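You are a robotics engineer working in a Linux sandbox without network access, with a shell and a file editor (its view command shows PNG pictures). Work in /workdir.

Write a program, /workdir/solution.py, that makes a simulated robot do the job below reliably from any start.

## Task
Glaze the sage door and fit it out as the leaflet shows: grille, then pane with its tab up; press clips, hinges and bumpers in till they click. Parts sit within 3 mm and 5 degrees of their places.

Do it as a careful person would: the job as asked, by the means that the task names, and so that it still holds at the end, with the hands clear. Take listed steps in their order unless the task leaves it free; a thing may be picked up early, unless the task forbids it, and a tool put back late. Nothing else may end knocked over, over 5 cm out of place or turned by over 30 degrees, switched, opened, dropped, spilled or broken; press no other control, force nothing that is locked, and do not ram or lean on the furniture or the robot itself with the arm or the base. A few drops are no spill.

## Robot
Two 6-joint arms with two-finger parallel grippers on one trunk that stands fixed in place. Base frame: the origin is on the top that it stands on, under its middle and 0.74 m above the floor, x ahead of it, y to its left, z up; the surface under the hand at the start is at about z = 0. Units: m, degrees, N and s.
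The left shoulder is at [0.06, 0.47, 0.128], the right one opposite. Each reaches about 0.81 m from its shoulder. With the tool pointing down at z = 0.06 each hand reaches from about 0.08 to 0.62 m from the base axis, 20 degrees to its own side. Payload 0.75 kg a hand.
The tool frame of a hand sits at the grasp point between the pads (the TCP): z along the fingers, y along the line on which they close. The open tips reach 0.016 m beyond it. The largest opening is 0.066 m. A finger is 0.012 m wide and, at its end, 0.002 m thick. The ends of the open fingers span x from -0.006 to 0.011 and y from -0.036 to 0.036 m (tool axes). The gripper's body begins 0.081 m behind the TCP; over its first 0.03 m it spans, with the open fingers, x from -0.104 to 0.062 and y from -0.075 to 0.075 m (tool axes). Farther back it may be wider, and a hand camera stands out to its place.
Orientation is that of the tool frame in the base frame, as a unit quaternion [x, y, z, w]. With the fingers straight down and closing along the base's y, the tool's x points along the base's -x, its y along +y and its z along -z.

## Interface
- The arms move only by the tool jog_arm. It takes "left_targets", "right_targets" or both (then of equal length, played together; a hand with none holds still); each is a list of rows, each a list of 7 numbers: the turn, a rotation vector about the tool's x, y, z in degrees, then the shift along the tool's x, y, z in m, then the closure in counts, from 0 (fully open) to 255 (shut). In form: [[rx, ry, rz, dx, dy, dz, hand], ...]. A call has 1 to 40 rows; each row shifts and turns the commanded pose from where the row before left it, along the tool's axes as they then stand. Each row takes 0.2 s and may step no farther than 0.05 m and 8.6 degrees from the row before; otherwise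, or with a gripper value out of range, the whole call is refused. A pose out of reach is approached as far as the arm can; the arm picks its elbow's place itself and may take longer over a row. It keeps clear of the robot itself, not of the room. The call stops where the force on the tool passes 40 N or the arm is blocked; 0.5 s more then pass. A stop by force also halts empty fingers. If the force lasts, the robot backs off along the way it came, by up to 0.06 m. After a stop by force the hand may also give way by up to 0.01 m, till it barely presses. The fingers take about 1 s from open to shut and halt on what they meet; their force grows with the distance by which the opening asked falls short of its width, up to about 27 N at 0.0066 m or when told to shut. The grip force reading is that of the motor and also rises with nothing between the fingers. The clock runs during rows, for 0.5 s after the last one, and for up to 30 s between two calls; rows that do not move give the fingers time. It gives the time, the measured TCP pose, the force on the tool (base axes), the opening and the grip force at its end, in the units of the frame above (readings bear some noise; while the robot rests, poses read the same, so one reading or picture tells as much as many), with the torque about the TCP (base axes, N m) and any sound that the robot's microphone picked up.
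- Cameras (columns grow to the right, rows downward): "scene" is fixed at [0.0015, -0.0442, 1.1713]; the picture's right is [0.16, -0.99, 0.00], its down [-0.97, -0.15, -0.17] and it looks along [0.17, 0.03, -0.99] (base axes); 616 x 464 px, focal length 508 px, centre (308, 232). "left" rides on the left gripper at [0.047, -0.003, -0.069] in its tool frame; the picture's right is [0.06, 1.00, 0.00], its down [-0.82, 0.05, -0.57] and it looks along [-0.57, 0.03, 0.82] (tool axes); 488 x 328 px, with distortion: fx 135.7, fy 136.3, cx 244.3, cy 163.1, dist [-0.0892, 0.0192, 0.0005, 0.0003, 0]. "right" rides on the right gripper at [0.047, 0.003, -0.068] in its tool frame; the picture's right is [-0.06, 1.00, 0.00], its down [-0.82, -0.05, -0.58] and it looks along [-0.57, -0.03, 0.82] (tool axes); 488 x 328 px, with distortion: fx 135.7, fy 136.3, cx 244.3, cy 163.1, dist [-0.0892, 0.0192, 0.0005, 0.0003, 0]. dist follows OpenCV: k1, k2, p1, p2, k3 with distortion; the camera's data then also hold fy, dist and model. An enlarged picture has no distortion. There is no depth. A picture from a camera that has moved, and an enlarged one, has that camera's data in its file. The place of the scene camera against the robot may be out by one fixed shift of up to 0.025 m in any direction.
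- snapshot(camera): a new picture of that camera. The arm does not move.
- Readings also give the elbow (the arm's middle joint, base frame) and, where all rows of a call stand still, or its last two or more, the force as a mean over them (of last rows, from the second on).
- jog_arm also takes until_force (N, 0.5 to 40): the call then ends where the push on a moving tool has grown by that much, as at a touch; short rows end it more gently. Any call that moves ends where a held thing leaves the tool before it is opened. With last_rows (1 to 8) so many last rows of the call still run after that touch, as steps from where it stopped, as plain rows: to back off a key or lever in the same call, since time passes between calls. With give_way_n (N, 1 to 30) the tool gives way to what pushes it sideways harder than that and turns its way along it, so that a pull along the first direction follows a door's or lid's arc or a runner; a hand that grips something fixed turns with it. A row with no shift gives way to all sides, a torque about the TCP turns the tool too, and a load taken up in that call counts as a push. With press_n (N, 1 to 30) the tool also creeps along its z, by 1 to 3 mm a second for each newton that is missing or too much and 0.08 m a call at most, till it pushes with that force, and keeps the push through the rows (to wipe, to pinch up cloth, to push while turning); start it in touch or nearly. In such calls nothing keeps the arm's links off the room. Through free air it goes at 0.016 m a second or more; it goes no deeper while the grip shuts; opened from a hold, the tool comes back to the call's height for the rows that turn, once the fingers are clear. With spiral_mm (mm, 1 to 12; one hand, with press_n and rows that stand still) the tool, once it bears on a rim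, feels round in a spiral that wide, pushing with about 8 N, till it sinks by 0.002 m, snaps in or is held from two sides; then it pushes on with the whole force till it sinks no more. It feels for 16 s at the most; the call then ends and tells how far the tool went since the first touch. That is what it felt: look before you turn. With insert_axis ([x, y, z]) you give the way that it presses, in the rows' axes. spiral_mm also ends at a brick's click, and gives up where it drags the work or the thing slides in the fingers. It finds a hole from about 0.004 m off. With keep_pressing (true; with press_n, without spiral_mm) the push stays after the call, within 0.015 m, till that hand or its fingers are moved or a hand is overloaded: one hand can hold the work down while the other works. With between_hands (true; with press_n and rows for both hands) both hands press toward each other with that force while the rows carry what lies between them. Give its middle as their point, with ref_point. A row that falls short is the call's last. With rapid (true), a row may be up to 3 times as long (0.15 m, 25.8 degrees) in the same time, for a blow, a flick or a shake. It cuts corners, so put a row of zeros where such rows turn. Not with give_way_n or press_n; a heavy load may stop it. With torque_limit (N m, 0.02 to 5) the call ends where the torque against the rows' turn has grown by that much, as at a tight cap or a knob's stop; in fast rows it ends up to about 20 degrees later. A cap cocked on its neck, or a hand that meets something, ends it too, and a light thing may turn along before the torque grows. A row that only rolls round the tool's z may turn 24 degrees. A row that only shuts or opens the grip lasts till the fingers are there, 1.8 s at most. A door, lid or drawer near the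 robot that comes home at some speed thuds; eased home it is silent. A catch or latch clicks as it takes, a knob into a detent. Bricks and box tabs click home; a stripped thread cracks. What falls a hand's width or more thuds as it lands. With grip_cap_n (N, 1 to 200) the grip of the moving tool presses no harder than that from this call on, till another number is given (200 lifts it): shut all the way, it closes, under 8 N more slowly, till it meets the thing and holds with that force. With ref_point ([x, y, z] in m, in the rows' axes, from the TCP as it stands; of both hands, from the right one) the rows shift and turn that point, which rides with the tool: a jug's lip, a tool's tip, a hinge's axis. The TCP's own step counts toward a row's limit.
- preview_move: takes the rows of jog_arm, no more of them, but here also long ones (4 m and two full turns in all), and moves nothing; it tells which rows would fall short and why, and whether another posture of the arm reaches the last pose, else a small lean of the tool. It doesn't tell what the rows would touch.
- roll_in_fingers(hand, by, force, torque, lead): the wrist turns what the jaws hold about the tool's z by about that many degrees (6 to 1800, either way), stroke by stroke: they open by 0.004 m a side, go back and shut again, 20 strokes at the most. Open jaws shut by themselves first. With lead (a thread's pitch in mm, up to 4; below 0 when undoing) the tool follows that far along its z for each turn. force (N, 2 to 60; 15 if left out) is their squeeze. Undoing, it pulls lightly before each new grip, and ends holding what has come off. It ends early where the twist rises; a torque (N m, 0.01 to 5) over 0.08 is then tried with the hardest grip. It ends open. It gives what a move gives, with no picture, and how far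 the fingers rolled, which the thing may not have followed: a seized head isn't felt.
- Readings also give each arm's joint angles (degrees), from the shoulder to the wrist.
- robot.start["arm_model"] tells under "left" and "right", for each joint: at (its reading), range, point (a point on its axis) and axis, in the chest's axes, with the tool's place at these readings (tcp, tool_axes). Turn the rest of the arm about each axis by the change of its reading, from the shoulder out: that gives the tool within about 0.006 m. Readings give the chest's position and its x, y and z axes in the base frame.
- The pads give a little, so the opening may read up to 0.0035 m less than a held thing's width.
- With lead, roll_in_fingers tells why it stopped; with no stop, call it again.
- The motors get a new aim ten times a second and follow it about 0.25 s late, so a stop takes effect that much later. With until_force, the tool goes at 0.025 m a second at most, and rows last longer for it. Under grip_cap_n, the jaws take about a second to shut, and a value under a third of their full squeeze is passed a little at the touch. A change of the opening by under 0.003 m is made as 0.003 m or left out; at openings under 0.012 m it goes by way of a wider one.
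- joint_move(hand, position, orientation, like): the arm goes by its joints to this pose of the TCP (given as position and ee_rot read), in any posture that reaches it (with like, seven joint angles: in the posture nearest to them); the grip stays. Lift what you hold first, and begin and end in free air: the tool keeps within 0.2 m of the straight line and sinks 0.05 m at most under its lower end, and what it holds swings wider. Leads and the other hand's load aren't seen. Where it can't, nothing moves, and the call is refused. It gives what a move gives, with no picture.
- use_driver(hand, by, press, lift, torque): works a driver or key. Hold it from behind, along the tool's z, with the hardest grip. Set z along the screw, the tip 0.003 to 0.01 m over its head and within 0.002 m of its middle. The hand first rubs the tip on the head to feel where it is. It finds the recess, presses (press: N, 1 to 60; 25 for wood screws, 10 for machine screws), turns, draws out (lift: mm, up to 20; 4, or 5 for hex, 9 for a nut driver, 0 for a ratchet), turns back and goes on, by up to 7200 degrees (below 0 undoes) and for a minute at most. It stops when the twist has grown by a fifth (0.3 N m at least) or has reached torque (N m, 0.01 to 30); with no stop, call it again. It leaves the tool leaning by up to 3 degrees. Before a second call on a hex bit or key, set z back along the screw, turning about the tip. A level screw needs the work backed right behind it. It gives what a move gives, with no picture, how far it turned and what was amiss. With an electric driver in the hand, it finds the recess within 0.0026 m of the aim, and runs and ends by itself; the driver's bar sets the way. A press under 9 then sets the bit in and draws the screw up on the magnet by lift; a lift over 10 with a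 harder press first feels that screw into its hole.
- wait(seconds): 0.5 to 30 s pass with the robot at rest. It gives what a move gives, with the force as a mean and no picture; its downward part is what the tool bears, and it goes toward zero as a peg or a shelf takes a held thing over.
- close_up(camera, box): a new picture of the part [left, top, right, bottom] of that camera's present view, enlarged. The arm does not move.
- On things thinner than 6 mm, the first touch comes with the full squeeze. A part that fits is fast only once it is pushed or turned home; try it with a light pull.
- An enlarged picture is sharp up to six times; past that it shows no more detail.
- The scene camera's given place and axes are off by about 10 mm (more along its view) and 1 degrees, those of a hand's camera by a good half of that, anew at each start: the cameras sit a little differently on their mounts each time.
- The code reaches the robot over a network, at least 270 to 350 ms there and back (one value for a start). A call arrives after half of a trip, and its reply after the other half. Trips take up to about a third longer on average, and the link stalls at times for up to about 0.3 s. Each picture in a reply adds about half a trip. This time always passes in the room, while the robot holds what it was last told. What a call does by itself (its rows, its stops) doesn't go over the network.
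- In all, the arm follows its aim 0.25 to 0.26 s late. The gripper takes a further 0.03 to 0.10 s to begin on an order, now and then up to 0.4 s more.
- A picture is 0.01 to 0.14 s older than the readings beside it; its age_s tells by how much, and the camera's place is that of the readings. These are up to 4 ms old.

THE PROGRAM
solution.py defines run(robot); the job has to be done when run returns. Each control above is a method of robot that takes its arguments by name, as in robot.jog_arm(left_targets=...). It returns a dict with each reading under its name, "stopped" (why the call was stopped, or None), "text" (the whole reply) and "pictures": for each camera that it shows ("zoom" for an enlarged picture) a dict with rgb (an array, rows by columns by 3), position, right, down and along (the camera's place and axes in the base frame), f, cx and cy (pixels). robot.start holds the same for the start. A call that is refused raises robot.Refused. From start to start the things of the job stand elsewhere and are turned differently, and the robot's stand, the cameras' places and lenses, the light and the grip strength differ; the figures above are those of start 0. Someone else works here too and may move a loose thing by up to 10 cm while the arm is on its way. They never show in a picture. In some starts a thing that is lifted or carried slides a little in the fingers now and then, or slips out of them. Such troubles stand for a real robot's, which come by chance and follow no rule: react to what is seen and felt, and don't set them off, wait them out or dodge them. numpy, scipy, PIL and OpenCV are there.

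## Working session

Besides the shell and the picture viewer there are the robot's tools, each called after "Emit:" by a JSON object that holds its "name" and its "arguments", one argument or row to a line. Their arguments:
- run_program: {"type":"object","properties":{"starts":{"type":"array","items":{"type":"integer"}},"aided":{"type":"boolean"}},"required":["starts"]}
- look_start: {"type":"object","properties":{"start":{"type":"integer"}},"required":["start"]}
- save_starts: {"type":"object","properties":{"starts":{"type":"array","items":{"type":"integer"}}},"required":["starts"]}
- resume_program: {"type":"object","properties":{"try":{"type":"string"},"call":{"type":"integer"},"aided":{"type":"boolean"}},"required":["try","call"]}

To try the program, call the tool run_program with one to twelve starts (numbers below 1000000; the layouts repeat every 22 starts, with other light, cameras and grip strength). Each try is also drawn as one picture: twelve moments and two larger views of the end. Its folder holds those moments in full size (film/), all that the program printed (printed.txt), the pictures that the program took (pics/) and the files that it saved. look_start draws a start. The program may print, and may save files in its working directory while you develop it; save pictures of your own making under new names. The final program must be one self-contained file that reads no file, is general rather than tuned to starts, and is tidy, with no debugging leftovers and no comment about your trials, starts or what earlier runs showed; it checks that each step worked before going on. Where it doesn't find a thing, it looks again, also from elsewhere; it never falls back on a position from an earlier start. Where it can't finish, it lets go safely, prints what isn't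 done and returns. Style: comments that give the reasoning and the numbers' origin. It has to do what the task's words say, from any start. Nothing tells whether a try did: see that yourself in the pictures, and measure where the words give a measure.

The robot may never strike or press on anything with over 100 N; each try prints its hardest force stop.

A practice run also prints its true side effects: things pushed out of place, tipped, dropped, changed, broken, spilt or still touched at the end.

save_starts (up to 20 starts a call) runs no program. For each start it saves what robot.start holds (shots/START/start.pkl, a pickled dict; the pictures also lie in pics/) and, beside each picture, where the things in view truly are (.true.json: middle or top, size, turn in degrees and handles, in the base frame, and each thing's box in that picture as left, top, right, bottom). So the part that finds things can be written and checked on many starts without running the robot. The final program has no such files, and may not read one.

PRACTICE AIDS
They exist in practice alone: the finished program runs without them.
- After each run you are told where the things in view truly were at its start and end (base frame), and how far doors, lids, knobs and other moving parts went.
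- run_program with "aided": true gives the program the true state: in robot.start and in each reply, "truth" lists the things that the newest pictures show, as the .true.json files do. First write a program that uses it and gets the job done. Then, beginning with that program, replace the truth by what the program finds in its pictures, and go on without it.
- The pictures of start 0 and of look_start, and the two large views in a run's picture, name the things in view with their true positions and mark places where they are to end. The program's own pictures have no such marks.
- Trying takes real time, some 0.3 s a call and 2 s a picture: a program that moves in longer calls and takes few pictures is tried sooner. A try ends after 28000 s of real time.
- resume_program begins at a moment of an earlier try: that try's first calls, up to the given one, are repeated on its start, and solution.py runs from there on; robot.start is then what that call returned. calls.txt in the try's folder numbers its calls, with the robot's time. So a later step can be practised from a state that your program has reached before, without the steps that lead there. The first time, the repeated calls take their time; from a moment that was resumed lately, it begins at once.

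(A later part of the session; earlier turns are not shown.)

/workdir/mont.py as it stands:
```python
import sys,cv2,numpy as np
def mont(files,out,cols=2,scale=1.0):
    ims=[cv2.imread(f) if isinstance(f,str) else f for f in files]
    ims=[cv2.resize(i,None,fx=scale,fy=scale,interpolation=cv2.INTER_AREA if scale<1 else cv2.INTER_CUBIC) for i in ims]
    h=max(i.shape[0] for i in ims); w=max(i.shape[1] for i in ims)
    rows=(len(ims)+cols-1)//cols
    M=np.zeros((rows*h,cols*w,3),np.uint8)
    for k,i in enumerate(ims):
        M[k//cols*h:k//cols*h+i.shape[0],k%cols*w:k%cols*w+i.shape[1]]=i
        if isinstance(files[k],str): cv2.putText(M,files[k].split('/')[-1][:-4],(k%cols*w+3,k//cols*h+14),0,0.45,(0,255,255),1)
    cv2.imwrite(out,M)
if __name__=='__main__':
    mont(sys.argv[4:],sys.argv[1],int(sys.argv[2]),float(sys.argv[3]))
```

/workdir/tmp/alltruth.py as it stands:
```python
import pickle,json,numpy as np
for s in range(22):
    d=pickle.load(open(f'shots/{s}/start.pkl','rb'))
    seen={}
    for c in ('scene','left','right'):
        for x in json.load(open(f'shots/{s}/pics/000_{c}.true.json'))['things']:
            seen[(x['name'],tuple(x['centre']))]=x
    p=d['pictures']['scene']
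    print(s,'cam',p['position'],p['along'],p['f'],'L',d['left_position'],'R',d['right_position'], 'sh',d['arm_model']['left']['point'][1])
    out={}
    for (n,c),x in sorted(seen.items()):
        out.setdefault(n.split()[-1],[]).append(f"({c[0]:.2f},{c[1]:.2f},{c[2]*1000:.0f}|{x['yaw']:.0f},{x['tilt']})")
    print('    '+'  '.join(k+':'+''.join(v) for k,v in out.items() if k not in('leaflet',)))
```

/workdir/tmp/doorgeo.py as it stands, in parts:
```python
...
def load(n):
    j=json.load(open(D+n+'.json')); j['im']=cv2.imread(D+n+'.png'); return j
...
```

View /workdir/tmp/a.png

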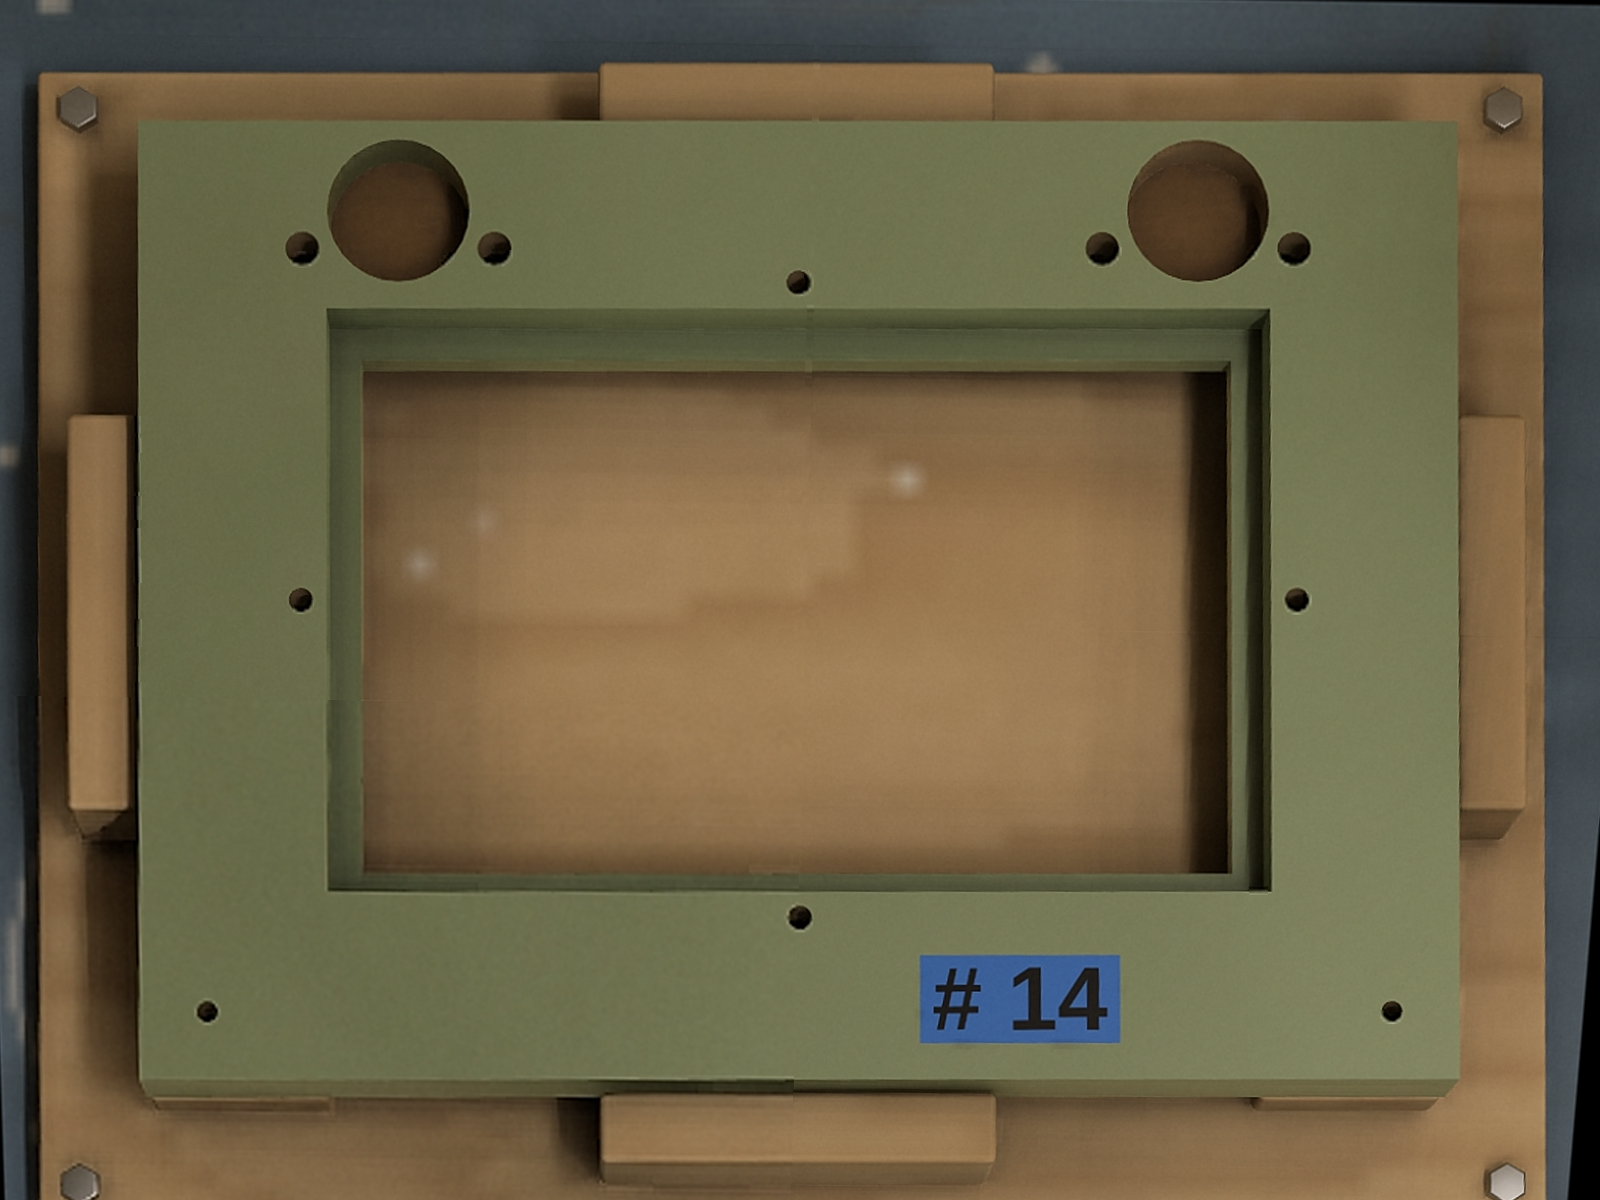

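```bash
cd /workdir
cat > solution.py <<'E'
import numpy as np, json, time
from scipy.spatial.transform import Rotation as Ro
np.set_printoptions(precision=4,suppress=True,linewidth=200)
def run(robot):
    def jog(rows,tag='',**k):
        t=time.time(); r=robot.jog_arm(right_targets=rows,**k)
        print(tag,'real %.2f'%(time.time()-t),r['time'],r['right_position'],r['right_ee_rot'],r['right_ft_force'],r['right_width'],r['right_joint angles'],list(r.get('pictures',{})),r['stopped'])
        return r
    print(robot.start['right_position'])
    r=jog([[0]*7]); print(r['text']); print(r.keys())
    jog([[0]*7]*3)
    jog([[0,0,0,0,0,.03,0]]*2,'down .06')
    jog([[0]*7]*3)
    jog([[0]*7]*3)
    for i in range(8): jog([[0,0,0,.001,0,0,0]],'x')
    for i in range(8): jog([[0,0,0,-.001,0,0,0]],'-x')
    for i in range(6): jog([[0,0,0,0,.001,0,0]],'y')
    for i in range(6): jog([[0,0,0,0,-.001,0,0]],'-y')
    for i in range(6): jog([[0,0,0,0,0,-.001,0]],'up')
    for g in (0,128,255):
        jog([[0,0,0,0,0,0,g]],'grip')
        for box in ([144,90,344,224],[203,115,285,170]):
            t=time.time(); z=robot.close_up(camera='right',box=box)['pictures']['zoom']
            print('real %.2f'%(time.time()-t),box,{k:(v if k!='rgb' else v.shape) for k,v in z.items()})
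    t=time.time(); r=robot.wait(seconds=1); print(time.time()-t, r['text'])
    t=time.time(); r=robot.preview_move(right_targets=[[0,0,0,-.6,0,0,0]]); print(time.time()-t, r)
    t=time.time(); r=robot.snapshot(camera='right'); print(time.time()-t, r['text'])
    z=robot.close_up(camera='right',box=[0,0,160,107])['pictures']['zoom']; print({k:(v if k!='rgb' else v.shape) for k,v in z.items()})
    z=robot.close_up(camera='right',box=[0,0,488,328])['pictures']['zoom']; print({k:(v if k!='rgb' else v.shape) for k,v in z.items()})
    z=robot.close_up(camera='right',box=[200,0,280,200])['pictures']['zoom']; print({k:(v if k!='rgb' else v.shape) for k,v in z.items()})
E
```

```text
(no output)
```

Emit:
{"name": "run_program", "arguments": {
  "starts": [12]
}}

```text
start 12: the program ran to its end; ended at 50 s after 54 calls; force stops 0; side effects: none; picture: runs/006_start12/film.png
truly, at the start (base frame, m): glazing grille middle [0.327, 0.308, 0.025], turned -1.0 degrees; acrylic pane middle [0.331, 0.484, 0.036], turned -1.0 degrees; glazing clip middle [0.361, -0.283, 0.018], turned 2.0 degrees; glazing clip middle [0.273, -0.24, 0.009], turned 54.0 degrees; glazing clip middle [0.221, -0.272, 0.018], turned 174.0 degrees; glazing clip middle [0.11, -0.211, 0.009], turned -5.0 degrees; press-in hinge middle [0.465, -0.287, 0.02], turned -107.0 degrees; press-in hinge middle [0.4, -0.507, 0.017], turned -171.0 degrees; stem bumper middle [0.223, -0.397, 0.015], turned 149.0 degrees; stem bumper middle [0.289, -0.451, 0.015], turned -65.0 degrees; fittings board middle [0.331, -0.365, 0.014], turned -99.0 degrees; glazing rest middle [0.329, 0.396, 0.011], turned -91.0 degrees; sage door middle [0.285, -0.005, 0.04], turned -90.0 degrees
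truly, at the end (base frame, m): glazing grille middle [0.327, 0.308, 0.025], turned -1.0 degrees; acrylic pane middle [0.331, 0.484, 0.036], turned -1.0 degrees; glazing clip middle [0.361, -0.283, 0.018], turned 2.0 degrees; glazing clip middle [0.273, -0.24, 0.009], turned 54.0 degrees; glazing clip middle [0.221, -0.272, 0.018], turned 174.0 degrees; glazing clip middle [0.11, -0.211, 0.009], turned -5.0 degrees; press-in hinge middle [0.465, -0.287, 0.02], turned -107.0 degrees; press-in hinge middle [0.4, -0.507, 0.017], turned -171.0 degrees; stem bumper middle [0.223, -0.397, 0.015], turned 149.0 degrees; stem bumper middle [0.289, -0.451, 0.015], turned -65.0 degrees; fittings board middle [0.331, -0.365, 0.014], turned -99.0 degrees; glazing rest middle [0.329, 0.396, 0.011], turned -91.0 degrees; sage door middle [0.285, -0.005, 0.04], turned -90.0 degrees
tion': array([ 0.2719, -0.3061,  0.2812]), 'right': array([ 0.059 ,  0.9981, -0.0155]), 'down': array([ 0.8275, -0.0403,  0.5599]), 'along': array([ 0.5583, -0.0458, -0.8284]), 'f': 308.3, 'cx': 244.9, 'cy': 179.2, 'age_s': 0.105, 'rgb': (327, 488, 3)}
real 0.47 [203, 115, 285, 170] {'position': array([ 0.2719, -0.3061,  0.2813]), 'right': array([ 0.059 ,  0.9981, -0.0154]), 'down': array([ 0.8274, -0.0403,  0.5601]), 'along': array([ 0.5585, -0.0458, -0.8283]), 'f': 791.6, 'cx': 246.0, 'cy': 286.1, 'age_s': 0.123, 'rgb': (327, 488, 3)}
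0.7846341133117676 time: 47.5
left_position: [0.3959, 0.4693, 0.2627]
left_ee_rot: [0.002, 1.0, 0.002, -0.006]
left_ft_force: [-0.2, -0.1, 0.1]
left_mean force: [0.03, 0.15, -0.05]
left_moment: [-0.01, 0.0, 0.01]
left_width: 0.066
left_grasp_force: 0.1
left_joint angles: [0.2, -3.7, 0.0, 87.7, -0.2, 96.8, 0.0]
left_elbow: [0.1001, 0.4701, 0.4311]
right_position: [0.3173, -0.3089, 0.2123]
right_ee_rot: [0.0, 1.0, -0.008, -0.01]
right_ft_force: [-0.5, -0.3, -0.4]
right_mean force: [-0.71, -0.44, -1.71]
right_moment: [0.04, -0.08, -0.04]
right_width: 0.0
right_grasp_force: 25.3
right_joint angles: [32.1, -9.5, 0.0, 103.7, -0.1, 87.2, 32.0]
right_elbow: [0.068, -0.4648, 0.434]
chest position: [-0.0001, 0.0001, 0.1281]
chest axes: [[1.0, 0.0, 0.0], [0.0, 1.0, 0.0], [0.0, 0.0, 1.0]]
0.468597412109375 {'stopped': None, 'text': 'right hand would fall short: row 1 (row 1: the arm is stretched; short by 0.351 m and 0.0 degrees; no clear posture reaches the last pose from here)', 'right hand would fall short': 'row 1 (row 1: the arm is stretched; short by 0.351 m and 0.0 degrees; no clear posture reaches the last pose from here)', 'pictures': {}}
0.46705031394958496 taken
{'position': array([ 0.272 , -0.3063,  0.2819]), 'right': array([ 0.0585,  0.9982, -0.015 ]), 'down': array([ 0.8267, -0.04  ,  0.5612]), 'along': array([ 0.5596, -0.0453, -0.8275]), 'f': 361.3, 'cx': 708.2, 'cy': 483.8, 'age_s': 0.119, 'rgb': (327, 488, 3)}
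{'position': array([ 0.272 , -0.3062,  0.2819]), 'right': array([ 0.0585,  0.9982, -0.0149]), 'down': array([ 0.8267, -0.04  ,  0.5613]), 'along': array([ 0.5597, -0.0452, -0.8275]), 'f': 122.7, 'cx': 244.4, 'cy': 163.1, 'age_s': 0.104, 'rgb': (327, 488, 3)}
{'position': array([ 0.272 , -0.3062,  0.282 ]), 'right': array([ 0.0585,  0.9982, -0.0149]), 'down': array([ 0.8266, -0.04  ,  0.5613]), 'along': array([ 0.5598, -0.0452, -0.8274]), 'f': 203.5, 'cx': 251.3, 'cy': 271.4, 'age_s': 0.112, 'rgb': (327, 488, 3)}
```

```bash
cd /workdir; d=$(ls -d runs/* | tail -1); echo $d; cut -c1-330 $d/printed.txt; ls $d/pics | wc -l
```

```text
runs/006_start12
[0.318, -0.3083, 0.2687]
 real 0.43 0.9 [0.318, -0.3083, 0.2688] [0.0, 1.0, -0.005, -0.005] [-2.0, 0.7, -1.6] 0.066 [32.1, -9.5, 0.0, 92.8, -0.1, 97.5, 32.0] [] None
time: 0.9
left_position: [0.396, 0.4693, 0.263]
left_ee_rot: [0.002, 1.0, 0.002, -0.007]
left_ft_force: [0.2, 0.7, 1.2]
left_mean force: [0.63, 0.24, 0.82]
left_moment: [0.0, 0.07, 0.01]
left_width: 0.066
left_grasp_force: 0.0
left_joint angles: [0.2, -3.6, 0.0, 87.6, -0.2, 96.9, 0.0]
left_elbow: [0.101, 0.47, 0.431]
right_position: [0.318, -0.3083, 0.2688]
right_ee_rot: [0.0, 1.0, -0.005, -0.005]
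right_ft_force: [-2.0, 0.7, -1.6]
right_mean force: [-0.73, -0.25, -0.98]
right_moment: [0.0, -0.15, 0.04]
right_width: 0.066
right_grasp_force: 0.1
right_joint angles: [32.1, -9.5, 0.0, 92.8, -0.1, 97.5, 32.0]
right_elbow: [0.0681, -0.465, 0.4341]
right joints allow a turn about the tool's z of: [140.0, -200.0]
chest position: [-0.0001, 0.0001, 0.1281]
chest axes: [[1.0, 0.0, 0.0], [0.0, 1.0, 0.0], [0.0, 0.0, 1.0]]
dict_keys(['stopped', 'text', 'time', 'left_position', 'left_ee_rot', 'left_ft_force', 'left_mean force', 'left_moment', 'left_width', 'left_grasp_force', 'left_joint angles', 'left_elbow', 'right_position', 'right_ee_rot', 'right_ft_force', 'right_mean force', 'right_moment', 'right_width', 'right_grasp_force', 'right_joint ang
 real 0.69 2.2 [0.318, -0.3083, 0.2689] [0.0, 1.0, -0.005, -0.005] [-1.4, -0.1, -0.8] 0.066 [32.1, -9.5, 0.0, 92.8, -0.1, 97.5, 32.0] [] None
down .06 real 0.60 3.4 [0.319, -0.3082, 0.21] [-0.001, 1.0, -0.005, -0.006] [0.8, 0.8, 2.0] 0.066 [32.0, -9.5, 0.0, 104.0, -0.1, 86.4, 31.9] [] None
 real 0.63 4.8 [0.319, -0.3084, 0.2091] [-0.001, 1.0, -0.005, -0.006] [0.7, 0.6, 1.8] 0.066 [32.0, -9.5, 0.0, 104.2, -0.1, 86.2, 31.9] [] None
 real 0.59 6.2 [0.3189, -0.3085, 0.2089] [-0.001, 1.0, -0.005, -0.006] [0.8, 0.4, 0.8] 0.066 [32.0, -9.5, 0.0, 104.2, -0.1, 86.2, 31.9] [] None
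x real 0.76 7.2 [0.3188, -0.3087, 0.2086] [-0.001, 1.0, -0.005, -0.007] [1.6, 0.9, 1.4] 0.066 [32.0, -9.5, 0.0, 104.3, -0.1, 86.2, 31.9] [] None
x real 0.46 8.1 [0.3185, -0.3089, 0.2082] [-0.001, 1.0, -0.005, -0.007] [2.3, 2.0, 1.5] 0.066 [32.0, -9.5, 0.0, 104.4, -0.1, 86.1, 31.9] [] None
x real 0.54 9.1 [0.3179, -0.3089, 0.208] [0.001, 1.0, -0.005, -0.008] [3.2, 1.1, 0.7] 0.066 [32.1, -9.5, 0.0, 104.4, -0.1, 86.1, 32.1] [] None
x real 0.44 10.1 [0.3169, -0.3085, 0.2078] [0.001, 1.0, -0.006, -0.008] [3.2, 1.9, 1.3] 0.066 [32.2, -9.6, 0.0, 104.7, -0.1, 86.1, 32.2] [] None
x real 0.47 11.1 [0.3153, -0.3092, 0.2068] [0.001, 1.0, -0.007, -0.01] [3.9, 1.4, 1.3] 0.066 [32.2, -9.8, 0.0, 105.0, -0.1, 86.1, 32.3] [] None
x real 0.47 12.1 [0.3148, -0.3087, 0.2071] [0.001, 1.0, -0.006, -0.009] [3.5, 2.1, 0.3] 0.066 [32.4, -9.9, 0.0, 105.0, -0.1, 86.1, 32.4] [] None
x real 0.70 13.0 [0.3133, -0.3083, 0.2076] [0.0, 1.0, -0.006, -0.009] [2.8, 2.5, 1.3] 0.066 [32.6, -10.1, 0.0, 105.2, 0.0, 86.1, 32.6] [] None
x real 0.45 14.0 [0.3131, -0.3083, 0.2075] [0.0, 1.0, -0.006, -0.009] [3.3, 1.3, 0.9] 0.066 [32.6, -10.1, 0.0, 105.2, 0.0, 86.1, 32.6] [] None
-x real 0.45 15.0 [0.313, -0.3084, 0.2074] [0.0, 1.0, -0.006, -0.009] [3.0, 0.5, 0.1] 0.066 [32.6, -10.1, 0.0, 105.2, 0.0, 86.1, 32.6] [] None
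-x real 0.48 16.0 [0.3129, -0.3085, 0.2074] [0.0, 1.0, -0.006, -0.009] [1.5, 1.1, 0.6] 0.066 [32.6, -10.2, 0.0, 105.3, 0.0, 86.1, 32.6] [] None
-x real 0.50 16.9 [0.3128, -0.3085, 0.2074] [0.0, 1.0, -0.006, -0.009] [0.0, -0.1, -0.8] 0.066 [32.6, -10.2, 0.0, 105.3, 0.0, 86.1, 32.6] [] None
-x real 0.45 17.9 [0.313, -0.3087, 0.2075] [-0.001, 1.0, -0.006, -0.009] [0.9, -0.2, -0.4] 0.066 [32.5, -10.2, 0.0, 105.3, 0.0, 86.1, 32.4] [] None
-x real 0.67 18.9 [0.3131, -0.3088, 0.2076] [-0.001, 1.0, -0.006, -0.009] [-2.9, -0.9, -0.7] 0.066 [32.5, -10.2, 0.0, 105.2, 0.0, 86.1, 32.4] [] None
-x real 0.45 19.9 [0.3133, -0.3087, 0.2078] [-0.001, 1.0, -0.006, -0.008] [-1.9, -1.7, -1.7] 0.066 [32.5, -10.2, 0.0, 105.2, 0.0, 86.1, 32.4] [] None
-x real 0.58 20.9 [0.3144, -0.3092, 0.2085] [-0.001, 1.0, -0.005, -0.007] [-3.3, -1.3, -1.3] 0.066 [32.4, -10.2, 0.0, 105.1, 0.0, 86.2, 32.3] [] None
-x real 0.48 21.8 [0.315, -0.3094, 0.2082] [-0.001, 1.0, -0.005, -0.008] [-2.2, -1.8, -2.0] 0.066 [32.2, -10.1, 0.0, 105.0, 0.0, 86.2, 32.1] [] None
y real 0.52 22.8 [0.3152, -0.3094, 0.2084] [-0.001, 1.0, -0.005, -0.007] [-2.1, -0.9, -0.4] 0.066 [32.2, -10.0, 0.0, 104.9, 0.0, 86.2, 32.1] [] None
y real 0.45 23.8 [0.316, -0.3088, 0.2083] [-0.001, 1.0, -0.005, -0.008] [-1.9, -1.9, -1.1] 0.066 [32.2, -9.9, 0.0, 104.8, 0.0, 86.2, 32.1] [] None
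y real 0.71 24.8 [0.3164, -0.3085, 0.208] [0.0, 1.0, -0.005, -0.008] [-1.0, -2.3, -2.2] 0.066 [32.2, -9.7, 0.0, 104.7, 0.0, 86.2, 32.1] [] None
y real 0.67 25.7 [0.316, -0.308, 0.2078] [0.001, 1.0, -0.006, -0.008] [-2.3, -1.2, -1.3] 0.066 [32.4, -9.7, 0.0, 104.7, 0.0, 86.2, 32.4] [] None
y real 0.48 26.7 [0.3157, -0.3061, 0.2074] [0.0, 1.0, -0.006, -0.009] [-1.6, -1.1, -1.0] 0.066 [32.7, -9.5, 0.0, 104.6, 0.0, 86.2, 32.7] [] None
y real 0.48 27.7 [0.3167, -0.3051, 0.208] [0.0, 1.0, -0.005, -0.008] [-3.2, -2.8, -1.7] 0.066 [32.7, -9.3, 0.0, 104.3, 0.0, 86.1, 32.7] [] None
-y real 0.47 28.7 [0.3168, -0.305, 0.2082] [0.0, 1.0, -0.005, -0.008] [-1.3, -0.5, 0.3] 0.066 [32.7, -9.3, 0.0, 104.3, 0.0, 86.2, 32.7] [] None
-y real 0.45 29.6 [0.3169, -0.3049, 0.2083] [0.0, 1.0, -0.005, -0.008] [-1.3, -1.0, -0.7] 0.066 [32.7, -9.3, 0.0, 104.3, 0.0, 86.1, 32.7] [] None
-y real 0.68 30.6 [0.317, -0.305, 0.2083] [-0.001, 1.0, -0.005, -0.008] [-0.7, -1.1, -1.4] 0.066 [32.7, -9.3, 0.0, 104.2, 0.0, 86.1, 32.5] [] None
-y real 0.42 31.6 [0.3173, -0.3057, 0.2083] [-0.001, 1.0, -0.005, -0.007] [1.3, 1.2, 1.3] 0.066 [32.6, -9.3, 0.0, 104.2, 0.0, 86.2, 32.4] [] None
-y real 0.43 32.6 [0.3176, -0.3062, 0.2082] [-0.001, 1.0, -0.005, -0.008] [1.1, 0.7, 0.6] 0.066 [32.5, -9.3, 0.0, 104.3, 0.0, 86.2, 32.4] [] None
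-y real 0.43 33.6 [0.3184, -0.3075, 0.2082] [-0.001, 1.0, -0.005, -0.008] [2.0, 1.1, 0.4] 0.066 [32.2, -9.3, 0.0, 104.3, 0.0, 86.2, 32.1] [] None
up real 0.47 34.5 [0.3184, -0.3076, 0.2081] [-0.001, 1.0, -0.005, -0.008] [2.6, 0.3, 0.2] 0.066 [32.2, -9.4, 0.0, 104.3, 0.0, 86.2, 32.1] [] None
up real 0.43 35.5 [0.318, -0.3079, 0.2082] [-0.001, 1.0, -0.006, -0.009] [0.2, 0.2, -0.4] 0.066 [32.2, -9.4, 0.0, 104.3, 0.0, 86.3, 32.1] [] None
up real 0.62 36.5 [0.3173, -0.3084, 0.2083] [-0.001, 1.0, -0.007, -0.01] [-1.3, 0.4, -1.2] 0.066 [32.2, -9.4, 0.0, 104.3, 0.0, 86.5, 32.1] [] None
up real 0.43 37.5 [0.3168, -0.3087, 0.2085] [-0.001, 1.0, -0.007, -0.011] [-1.1, 0.1, -2.2] 0.066 [32.2, -9.4, 0.0, 104.3, 0.0, 86.7, 32.1] [] None
up real 0.43 38.5 [0.3169, -0.3091, 0.2094] [-0.001, 1.0, -0.008, -0.011] [-1.6, -0.3, -1.7] 0.066 [32.1, -9.4, 0.0, 104.1, 0.0, 86.9, 32.0] [] None
up real 0.42 39.5 [0.3172, -0.3087, 0.2106] [-0.001, 1.0, -0.007, -0.011] [-0.4, -0.3, -2.9] 0.066 [32.1, -9.4, 0.0, 103.9, 0.0, 87.1, 32.0] [] None
grip real 0.42 40.4 [0.3173, -0.3087, 0.2108] [-0.001, 1.0, -0.007, -0.01] [-1.0, -0.5, -3.1] 0.066 [32.1, -9.4, 0.0, 103.8, 0.0, 87.1, 32.0] [] None
real 0.51 [144, 90, 344, 224] {'position': array([ 0.2719, -0.306 ,  0.2806]), 'right': array([ 0.0582,  0.9982, -0.0144]), 'down': array([ 0.8283, -0.0402,  0.5588]), 'along': array([ 0.5573, -0.0445, -0.8291]), 'f': 308.3, 'cx': 244.9, 'cy': 179.2, 'age_s': 0.097, 'rgb': (327, 488, 3)}
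real 0.51 [203, 115, 285, 170] {'position': array([ 0.272 , -0.306 ,  0.2807]), 'right': array([ 0.0582,  0.9982, -0.0142]), 'down': array([ 0.8282, -0.0403,  0.559 ]), 'along': array([ 0.5575, -0.0444, -0.829 ]), 'f': 791.6, 'cx': 246.0, 'cy': 286.1, 'age_s': 0.105, 'rgb': (327, 488, 3)}
grip real 0.64 42.6 [0.3175, -0.3085, 0.2114] [-0.001, 1.0, -0.007, -0.01] [1.3, 0.8, 0.2] 0.033 [32.1, -9.4, 0.0, 103.8, 0.0, 87.0, 32.0] [] None
real 0.44 [144, 90, 344, 224] {'position': array([ 0.272, -0.306,  0.281]), 'right': array([ 0.0581,  0.9982, -0.013 ]), 'down': array([ 0.8271, -0.0407,  0.5606]), 'along': array([ 0.5592, -0.0433, -0.8279]), 'f': 308.3, 'cx': 244.9, 'cy': 179.2, 'age_s': 0.106, 'rgb': (327, 488, 3)}
real 0.50 [203, 115, 285, 170] {'position': array([ 0.272 , -0.306 ,  0.2811]), 'right': array([ 0.0581,  0.9982, -0.0129]), 'down': array([ 0.827 , -0.0408,  0.5608]), 'along': array([ 0.5593, -0.0432, -0.8278]), 'f': 791.6, 'cx': 246.0, 'cy': 286.1, 'age_s': 0.114, 'rgb': (327, 488, 3)}
grip real 0.64 44.9 [0.3173, -0.309, 0.2117] [0.0, 1.0, -0.008, -0.01] [-1.0, -0.8, -2.0] 0.0 [32.1, -9.5, 0.0, 103.7, -0.1, 87.2, 32.0] [] None
real 0.50 [144, 90, 344, 224] {'position': array([ 0.2719, -0.3061,  0.2812]), 'right': array([ 0.059 ,  0.9981, -0.0155]), 'down': array([ 0.8275, -0.0403,  0.5599]), 'along': array([ 0.5583, -0.0458, -0.8284]), 'f': 308.3, 'cx': 244.9, 'cy': 179.2, 'age_s': 0.105, 'rgb': (327, 488, 3)}
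real 0.47 [203, 115, 285, 170] {'position': array([ 0.2719, -0.3061,  0.2813]), 'right': array([ 0.059 ,  0.9981, -0.0154]), 'down': array([ 0.8274, -0.0403,  0.5601]), 'along': array([ 0.5585, -0.0458, -0.8283]), 'f': 791.6, 'cx': 246.0, 'cy': 286.1, 'age_s': 0.123, 'rgb': (327, 488, 3)}
0.7846341133117676 time: 47.5
left_position: [0.3959, 0.4693, 0.2627]
left_ee_rot: [0.002, 1.0, 0.002, -0.006]
left_ft_force: [-0.2, -0.1, 0.1]
left_mean force: [0.03, 0.15, -0.05]
left_moment: [-0.01, 0.0, 0.01]
left_width: 0.066
left_grasp_force: 0.1
left_joint angles: [0.2, -3.7, 0.0, 87.7, -0.2, 96.8, 0.0]
left_elbow: [0.1001, 0.4701, 0.4311]
right_position: [0.3173, -0.3089, 0.2123]
right_ee_rot: [0.0, 1.0, -0.008, -0.01]
right_ft_force: [-0.5, -0.3, -0.4]
right_mean force: [-0.71, -0.44, -1.71]
right_moment: [0.04, -0.08, -0.04]
right_width: 0.0
right_grasp_force: 25.3
right_joint angles: [32.1, -9.5, 0.0, 103.7, -0.1, 87.2, 32.0]
right_elbow: [0.068, -0.4648, 0.434]
chest position: [-0.0001, 0.0001, 0.1281]
chest axes: [[1.0, 0.0, 0.0], [0.0, 1.0, 0.0], [0.0, 0.0, 1.0]]
0.468597412109375 {'stopped': None, 'text': 'right hand would fall short: row 1 (row 1: the arm is stretched; short by 0.351 m and 0.0 degrees; no clear posture reaches the last pose from here)', 'right hand would fall short': 'row 1 (row 1: the arm is stretched; short by 0.351 m and 0.0 degrees; no clear posture reaches the las
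0.46705031394958496 taken
{'position': array([ 0.272 , -0.3063,  0.2819]), 'right': array([ 0.0585,  0.9982, -0.015 ]), 'down': array([ 0.8267, -0.04  ,  0.5612]), 'along': array([ 0.5596, -0.0453, -0.8275]), 'f': 361.3, 'cx': 708.2, 'cy': 483.8, 'age_s': 0.119, 'rgb': (327, 488, 3)}
{'position': array([ 0.272 , -0.3062,  0.2819]), 'right': array([ 0.0585,  0.9982, -0.0149]), 'down': array([ 0.8267, -0.04  ,  0.5613]), 'along': array([ 0.5597, -0.0452, -0.8275]), 'f': 122.7, 'cx': 244.4, 'cy': 163.1, 'age_s': 0.104, 'rgb': (327, 488, 3)}
{'position': array([ 0.272 , -0.3062,  0.282 ]), 'right': array([ 0.0585,  0.9982, -0.0149]), 'down': array([ 0.8266, -0.04  ,  0.5613]), 'along': array([ 0.5598, -0.0452, -0.8274]), 'f': 203.5, 'cx': 251.3, 'cy': 271.4, 'age_s': 0.112, 'rgb': (327, 488, 3)}
26
```

```bash
cd /workdir; f=(runs/006_start12/pics/*zoom.png); python3 mont.py tmp/a.png 3 1 ${f[0]} ${f[2]} ${f[4]} ${f[1]} ${f[3]} ${f[5]} ${f[@]:6:3}
```

```text
(no output)
```

View /workdir/tmp/a.png

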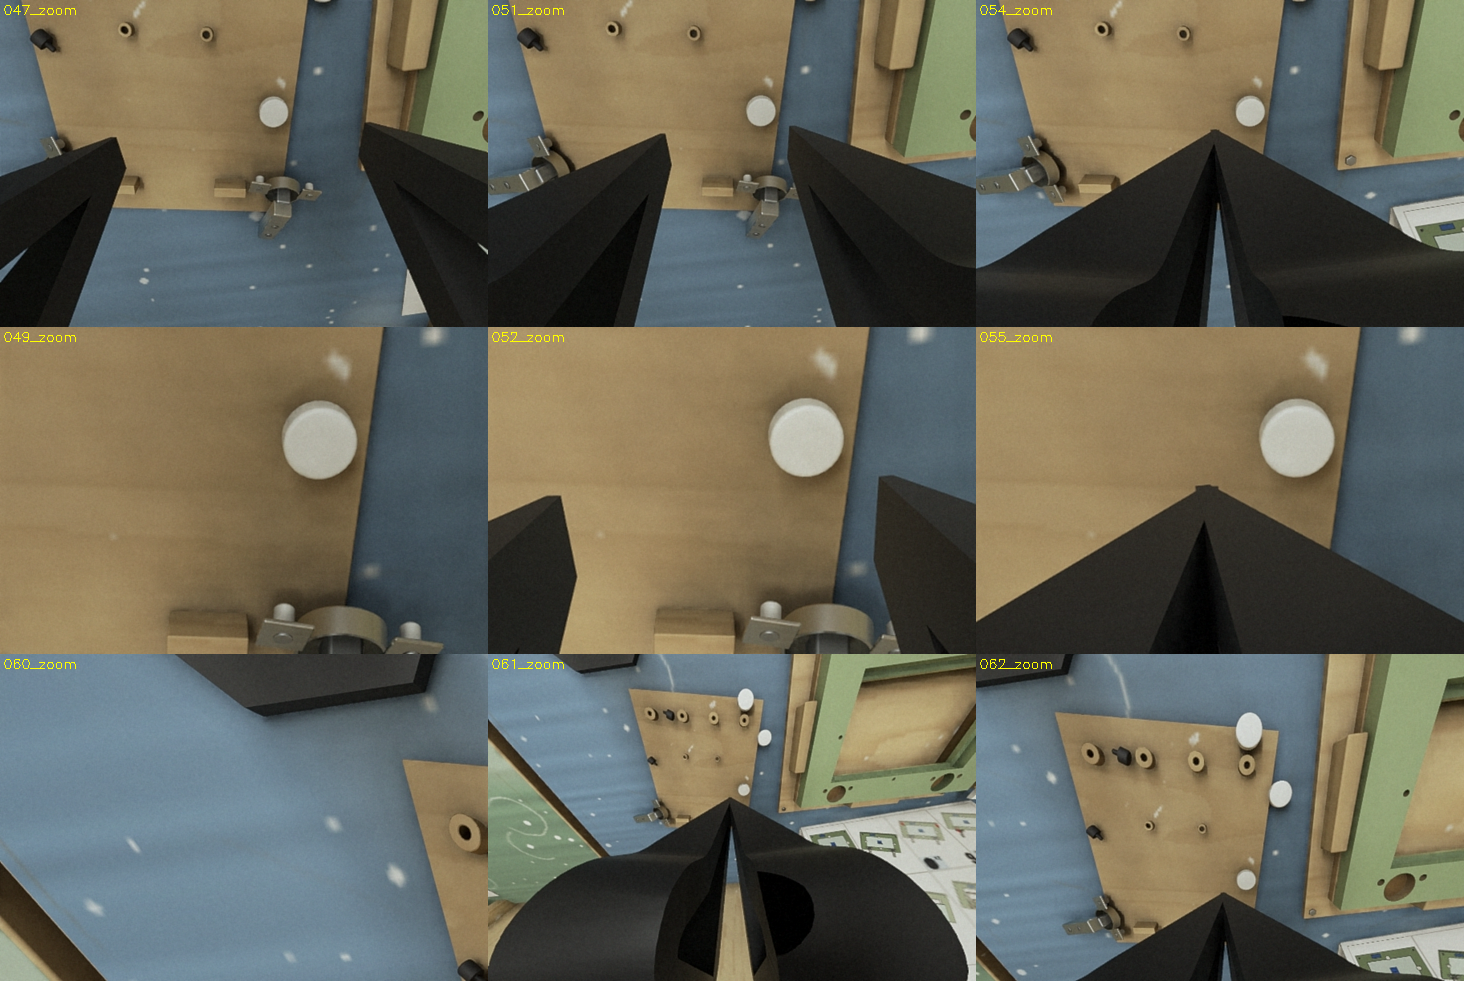

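```bash
cd /workdir
cat > exp_cal.py <<'E'
import numpy as np, json, time, pickle
from scipy.spatial.transform import Rotation as Ro
DOWN=np.diag([-1.,1,-1])
def ori(yaw,tilt=0): return Ro.from_euler('z',yaw,degrees=True).as_matrix()@DOWN@Ro.from_euler('y',-tilt,degrees=True).as_matrix()
class Arm:
    def __init__(s,robot,side):
        s.robot=robot; s.side=side; s.p=np.array(robot.start[side+'_position']); s.R=DOWN.copy(); s.yaw=0; s.tilt=0; s.g=0
    def go(s,p,yaw,tilt,g=None,hold=2):
        if g is not None: s.g=g
        p=np.array(p); n=int(max(np.linalg.norm(p-s.p)/.03,(abs(yaw-s.yaw)+abs(tilt-s.tilt))/8))+1
        rows=[]; p0,y0,t0=s.p,s.yaw,s.tilt
        for a in np.linspace(0,1,n+1)[1:]:
            P=p0+(p-p0)*a; R=ori(y0+(yaw-y0)*a,t0+(tilt-t0)*a)
            rows.append([*Ro.from_matrix(s.R.T@R).as_rotvec(degrees=True).tolist(),*(s.R.T@(P-s.p)).tolist(),s.g]); s.p,s.R=P,R
        s.yaw,s.tilt=yaw,tilt
        rows+=[[0]*6+[s.g]]*hold
        for i in range(0,len(rows),40): s.r=s.robot.jog_arm(**{s.side+'_targets':rows[i:i+40]})
        if s.r['stopped']: print(s.r['stopped'])
        return s.r
def run(robot):
    log=[]; rng=np.random.default_rng(1)
    door=[t for t in robot.start['truth'] if t['name']=='sage door'][0]['centre']
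    A={h:Arm(robot,h) for h in ('left','right')}
    def pic(a,box,tag):
        z=robot.close_up(camera=a.side,box=box)['pictures']['zoom']
        log.append(dict(tag=tag,side=a.side,pic=z,r={k:v for k,v in a.r.items() if k not in('truth','pictures')},cmd=(a.p,a.R),yt=(a.yaw,a.tilt)))
    for h,sg in (('left',1),('right',-1)): A[h].go([.3,.47*sg,.25],0,0)
    for h,sg in (('left',1),('right',-1)):
        a=A[h]
        for g in (0,128,200):
            a.go(a.p,0,0,g,4); pic(a,[174,100,314,194] if g==0 else [199,110,289,170],'finger')
        a.g=0
        sh=np.array([.06,.47*sg])
        n=0
        while n<22:
            p=np.array([door[0]+rng.uniform(-.13,.08),door[1]+rng.uniform(-.15,.2)*sg,rng.uniform(.09,.2)])
            yaw=rng.uniform(-100,60)*sg; tilt=rng.choice([0,0,0,20,-25,35]); 
            if tilt: p[2]+=.03
            R=ori(yaw,tilt); w=p-.2*R[:,2]
            if np.hypot(np.linalg.norm(w[:2]-sh),w[2]-.128)>.57: continue
            if (p-.12*R[:,0])[0]>door[0]+.2 or w[0]<.17: continue
            n+=1
            a.go(p,yaw,tilt); pic(a,[94,0,394,200],'door')
            if n%5==0:
                for d in ([.006,0,0],[-.012,0,0],[.006,.006,0],[0,-.012,0],[0,.006,-.01]):
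                    a.go(a.p+d,yaw,tilt); pic(a,[94,0,394,200],'small')
        a.go(a.p+[0,0,.05],0,0); a.go([.3,.47*sg,.25],0,0)
    pickle.dump(dict(log=log,door=door,model=robot.start['arm_model']),open('log.pkl','wb'))
E
cp exp_cal.py solution.py
```

```text
(no output)
```

Emit:
{"name": "run_program", "arguments": {
  "starts": [12,9,14],
  "aided": true
}}

```text
start 12: the program ran to its end; ended at 262 s after 186 calls; force stops 0; side effects: none; picture: runs/007_start12/film.png
truly, at the start (base frame, m): glazing grille middle [0.327, 0.308, 0.025], turned -1.0 degrees; acrylic pane middle [0.331, 0.484, 0.036], turned -1.0 degrees; glazing clip middle [0.361, -0.283, 0.018], turned 2.0 degrees; glazing clip middle [0.273, -0.24, 0.009], turned 54.0 degrees; glazing clip middle [0.221, -0.272, 0.018], turned 174.0 degrees; glazing clip middle [0.11, -0.211, 0.009], turned -5.0 degrees; press-in hinge middle [0.465, -0.287, 0.02], turned -107.0 degrees; press-in hinge middle [0.4, -0.507, 0.017], turned -171.0 degrees; stem bumper middle [0.223, -0.397, 0.015], turned 149.0 degrees; stem bumper middle [0.289, -0.451, 0.015], turned -65.0 degrees; fittings board middle [0.331, -0.365, 0.014], turned -99.0 degrees; glazing rest middle [0.329, 0.396, 0.011], turned -91.0 degrees; sage door middle [0.285, -0.005, 0.04], turned -90.0 degrees
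truly, at the end (base frame, m): glazing grille middle [0.327, 0.308, 0.025], turned -1.0 degrees; acrylic pane middle [0.331, 0.484, 0.036], turned -1.0 degrees; glazing clip middle [0.361, -0.283, 0.018], turned 2.0 degrees; glazing clip middle [0.273, -0.24, 0.009], turned 54.0 degrees; glazing clip middle [0.221, -0.272, 0.018], turned 174.0 degrees; glazing clip middle [0.11, -0.211, 0.009], turned -5.0 degrees; press-in hinge middle [0.465, -0.287, 0.02], turned -107.0 degrees; press-in hinge middle [0.4, -0.507, 0.017], turned -171.0 degrees; stem bumper middle [0.223, -0.397, 0.015], turned 149.0 degrees; stem bumper middle [0.289, -0.451, 0.015], turned -65.0 degrees; glazing rest middle [0.329, 0.396, 0.011], turned -91.0 degrees; fittings board middle [0.331, -0.365, 0.014], turned -99.0 degrees

start 9: the program ran to its end; ended at 297 s after 186 calls; force stops 0; side effects: none; picture: runs/007_start9/film.png
truly, at the start (base frame, m): glazing grille middle [0.319, 0.396, 0.025], turned -18.0 degrees; acrylic pane middle [0.373, 0.563, 0.036], turned -18.0 degrees; glazing clip middle [0.462, -0.225, 0.009], turned -4.0 degrees; glazing clip middle [0.156, -0.203, 0.009], turned 61.0 degrees; glazing clip middle [0.304, -0.408, 0.009], turned 23.0 degrees; glazing clip middle [0.153, -0.156, 0.009], turned -123.0 degrees; press-in hinge middle [0.37, -0.395, 0.016], turned 0.0 degrees; press-in hinge middle [0.481, -0.362, 0.014], turned -76.0 degrees; stem bumper middle [0.062, -0.172, 0.006], turned -53.0 degrees; stem bumper middle [0.311, -0.243, 0.016], turned -70.0 degrees; glazing rest middle [0.346, 0.48, 0.011], turned -108.0 degrees; fittings board middle [0.315, -0.29, 0.014], turned -90.0 degrees; sage door middle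 [0.335, 0.045, 0.04], turned -90.0 degrees
truly, at the end (base frame, m): glazing grille middle [0.319, 0.396, 0.025], turned -18.0 degrees; acrylic pane middle [0.373, 0.563, 0.036], turned -18.0 degrees; glazing clip middle [0.462, -0.225, 0.009], turned -4.0 degrees; glazing clip middle [0.156, -0.203, 0.009], turned 61.0 degrees; glazing clip middle [0.304, -0.408, 0.009], turned 23.0 degrees; glazing clip middle [0.153, -0.156, 0.009], turned -123.0 degrees; press-in hinge middle [0.37, -0.395, 0.016], turned 0.0 degrees; press-in hinge middle [0.481, -0.362, 0.014], turned -76.0 degrees; stem bumper middle [0.062, -0.172, 0.006], turned -53.0 degrees; stem bumper middle [0.311, -0.243, 0.016], turned -70.0 degrees; glazing rest middle [0.346, 0.48, 0.011], turned -108.0 degrees; fittings board middle [0.315, -0.29, 0.014], turned -90.0 degrees

start 14: the program ran to its end; ended at 285 s after 186 calls; force stops 0; side effects: none; picture: runs/007_start14/film.png
truly, at the start (base frame, m): glazing grille middle [0.392, 0.359, 0.025], turned 5.0 degrees; acrylic pane middle [0.378, 0.534, 0.036], turned 5.0 degrees; glazing clip middle [0.239, -0.191, 0.009], turned 53.0 degrees; glazing clip middle [0.451, -0.198, 0.012], turned -161.0 degrees; glazing clip middle [0.364, -0.403, 0.018], turned -58.0 degrees; glazing clip middle [0.353, -0.321, 0.018], turned 125.0 degrees; press-in hinge middle [0.159, -0.07, 0.014], turned 6.0 degrees; press-in hinge middle [0.049, -0.313, 0.014], turned -100.0 degrees; stem bumper middle [0.077, -0.157, 0.006], turned 152.0 degrees; stem bumper middle [0.389, -0.326, 0.015], turned 71.0 degrees; sage door middle [0.335, 0.045, 0.04], turned -90.0 degrees; fittings board middle [0.344, -0.315, 0.014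], turned -97.0 degrees; leaflet middle [0.642, -0.058, 0.133], turned -82.0 degrees
truly, at the end (base frame, m): glazing grille middle [0.392, 0.359, 0.025], turned 5.0 degrees; acrylic pane middle [0.378, 0.534, 0.036], turned 5.0 degrees; glazing clip middle [0.239, -0.191, 0.009], turned 53.0 degrees; glazing clip middle [0.451, -0.198, 0.012], turned -161.0 degrees; glazing clip middle [0.364, -0.403, 0.018], turned -58.0 degrees; glazing clip middle [0.353, -0.321, 0.018], turned 125.0 degrees; press-in hinge middle [0.159, -0.07, 0.014], turned 6.0 degrees; press-in hinge middle [0.049, -0.313, 0.014], turned -100.0 degrees; stem bumper middle [0.077, -0.157, 0.006], turned 152.0 degrees; stem bumper middle [0.389, -0.326, 0.015], turned 71.0 degrees; glazing rest middle [0.385, 0.446, 0.011], turned -85.0 degrees; fittings board middle [0.344, -0.315, 0.014], turned -97.0 degrees
```

```bash
cd /workdir; ls -la runs/ runs/*start9
```

```text
runs/:
total 36
drwxr-xr-x 9 agent agent 4096 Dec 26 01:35 .
drwxr-xr-x 7 agent agent 4096 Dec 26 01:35 ..
drwxr-xr-x 3 agent agent 4096 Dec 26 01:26 002_start1
drwxr-xr-x 4 agent agent 4096 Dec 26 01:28 004_start12
drwxr-xr-x 4 agent agent 4096 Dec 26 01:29 005_start12
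drwxr-xr-x 4 agent agent 4096 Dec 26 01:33 006_start12
drwxr-xr-x 4 agent agent 4096 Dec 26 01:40 007_start12
drwxr-xr-x 4 agent agent 4096 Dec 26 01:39 007_start14
drwxr-xr-x 4 agent agent 4096 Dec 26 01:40 007_start9

runs/007_start9:
total 43700
drwxr-xr-x 4 agent agent     4096 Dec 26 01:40 .
drwxr-xr-x 9 agent agent     4096 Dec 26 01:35 ..
-rw-r--r-- 1 agent agent     3635 Jan  1  1970 calls.txt
drwxr-xr-x 2 agent agent     4096 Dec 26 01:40 film
-rw-r--r-- 1 agent agent  1393560 Jan  1  1970 film.png
-rw-r--r-- 1 agent agent 43315395 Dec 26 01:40 log.pkl
drwxr-xr-x 2 agent agent    12288 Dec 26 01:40 pics
-rw-r--r-- 1 agent agent        0 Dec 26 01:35 printed.txt
-rw-r--r-- 1 agent agent     2664 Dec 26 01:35 solution.py
```

```bash
cd /workdir; df -h . | tail -1; ls -la --time-style=full-iso runs/007*/log.pkl; python3 -c "
import pickle,cv2
from mont import mont
L=pickle.load(open('runs/007_start9/log.pkl','rb'))['log']
d=[l for l in L if l['tag']=='door']
mont([l['pic']['rgb'][:,:,::-1].copy() for l in d[::4][:9]],'tmp/a.png',3,1)
print(d[0]['pic']['f'])
"
```

```text
/dev/vda        252G  1.7G   80G   2% /
-rw-r--r-- 1 agent agent 43315482 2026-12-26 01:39:52.845566799 +0000 runs/007_start12/log.pkl
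-rw-r--r-- 1 agent agent 43315231 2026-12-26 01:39:38.461566192 +0000 runs/007_start14/log.pkl
-rw-r--r-- 1 agent agent 43315395 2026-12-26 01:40:05.617567337 +0000 runs/007_start9/log.pkl
199.0
```

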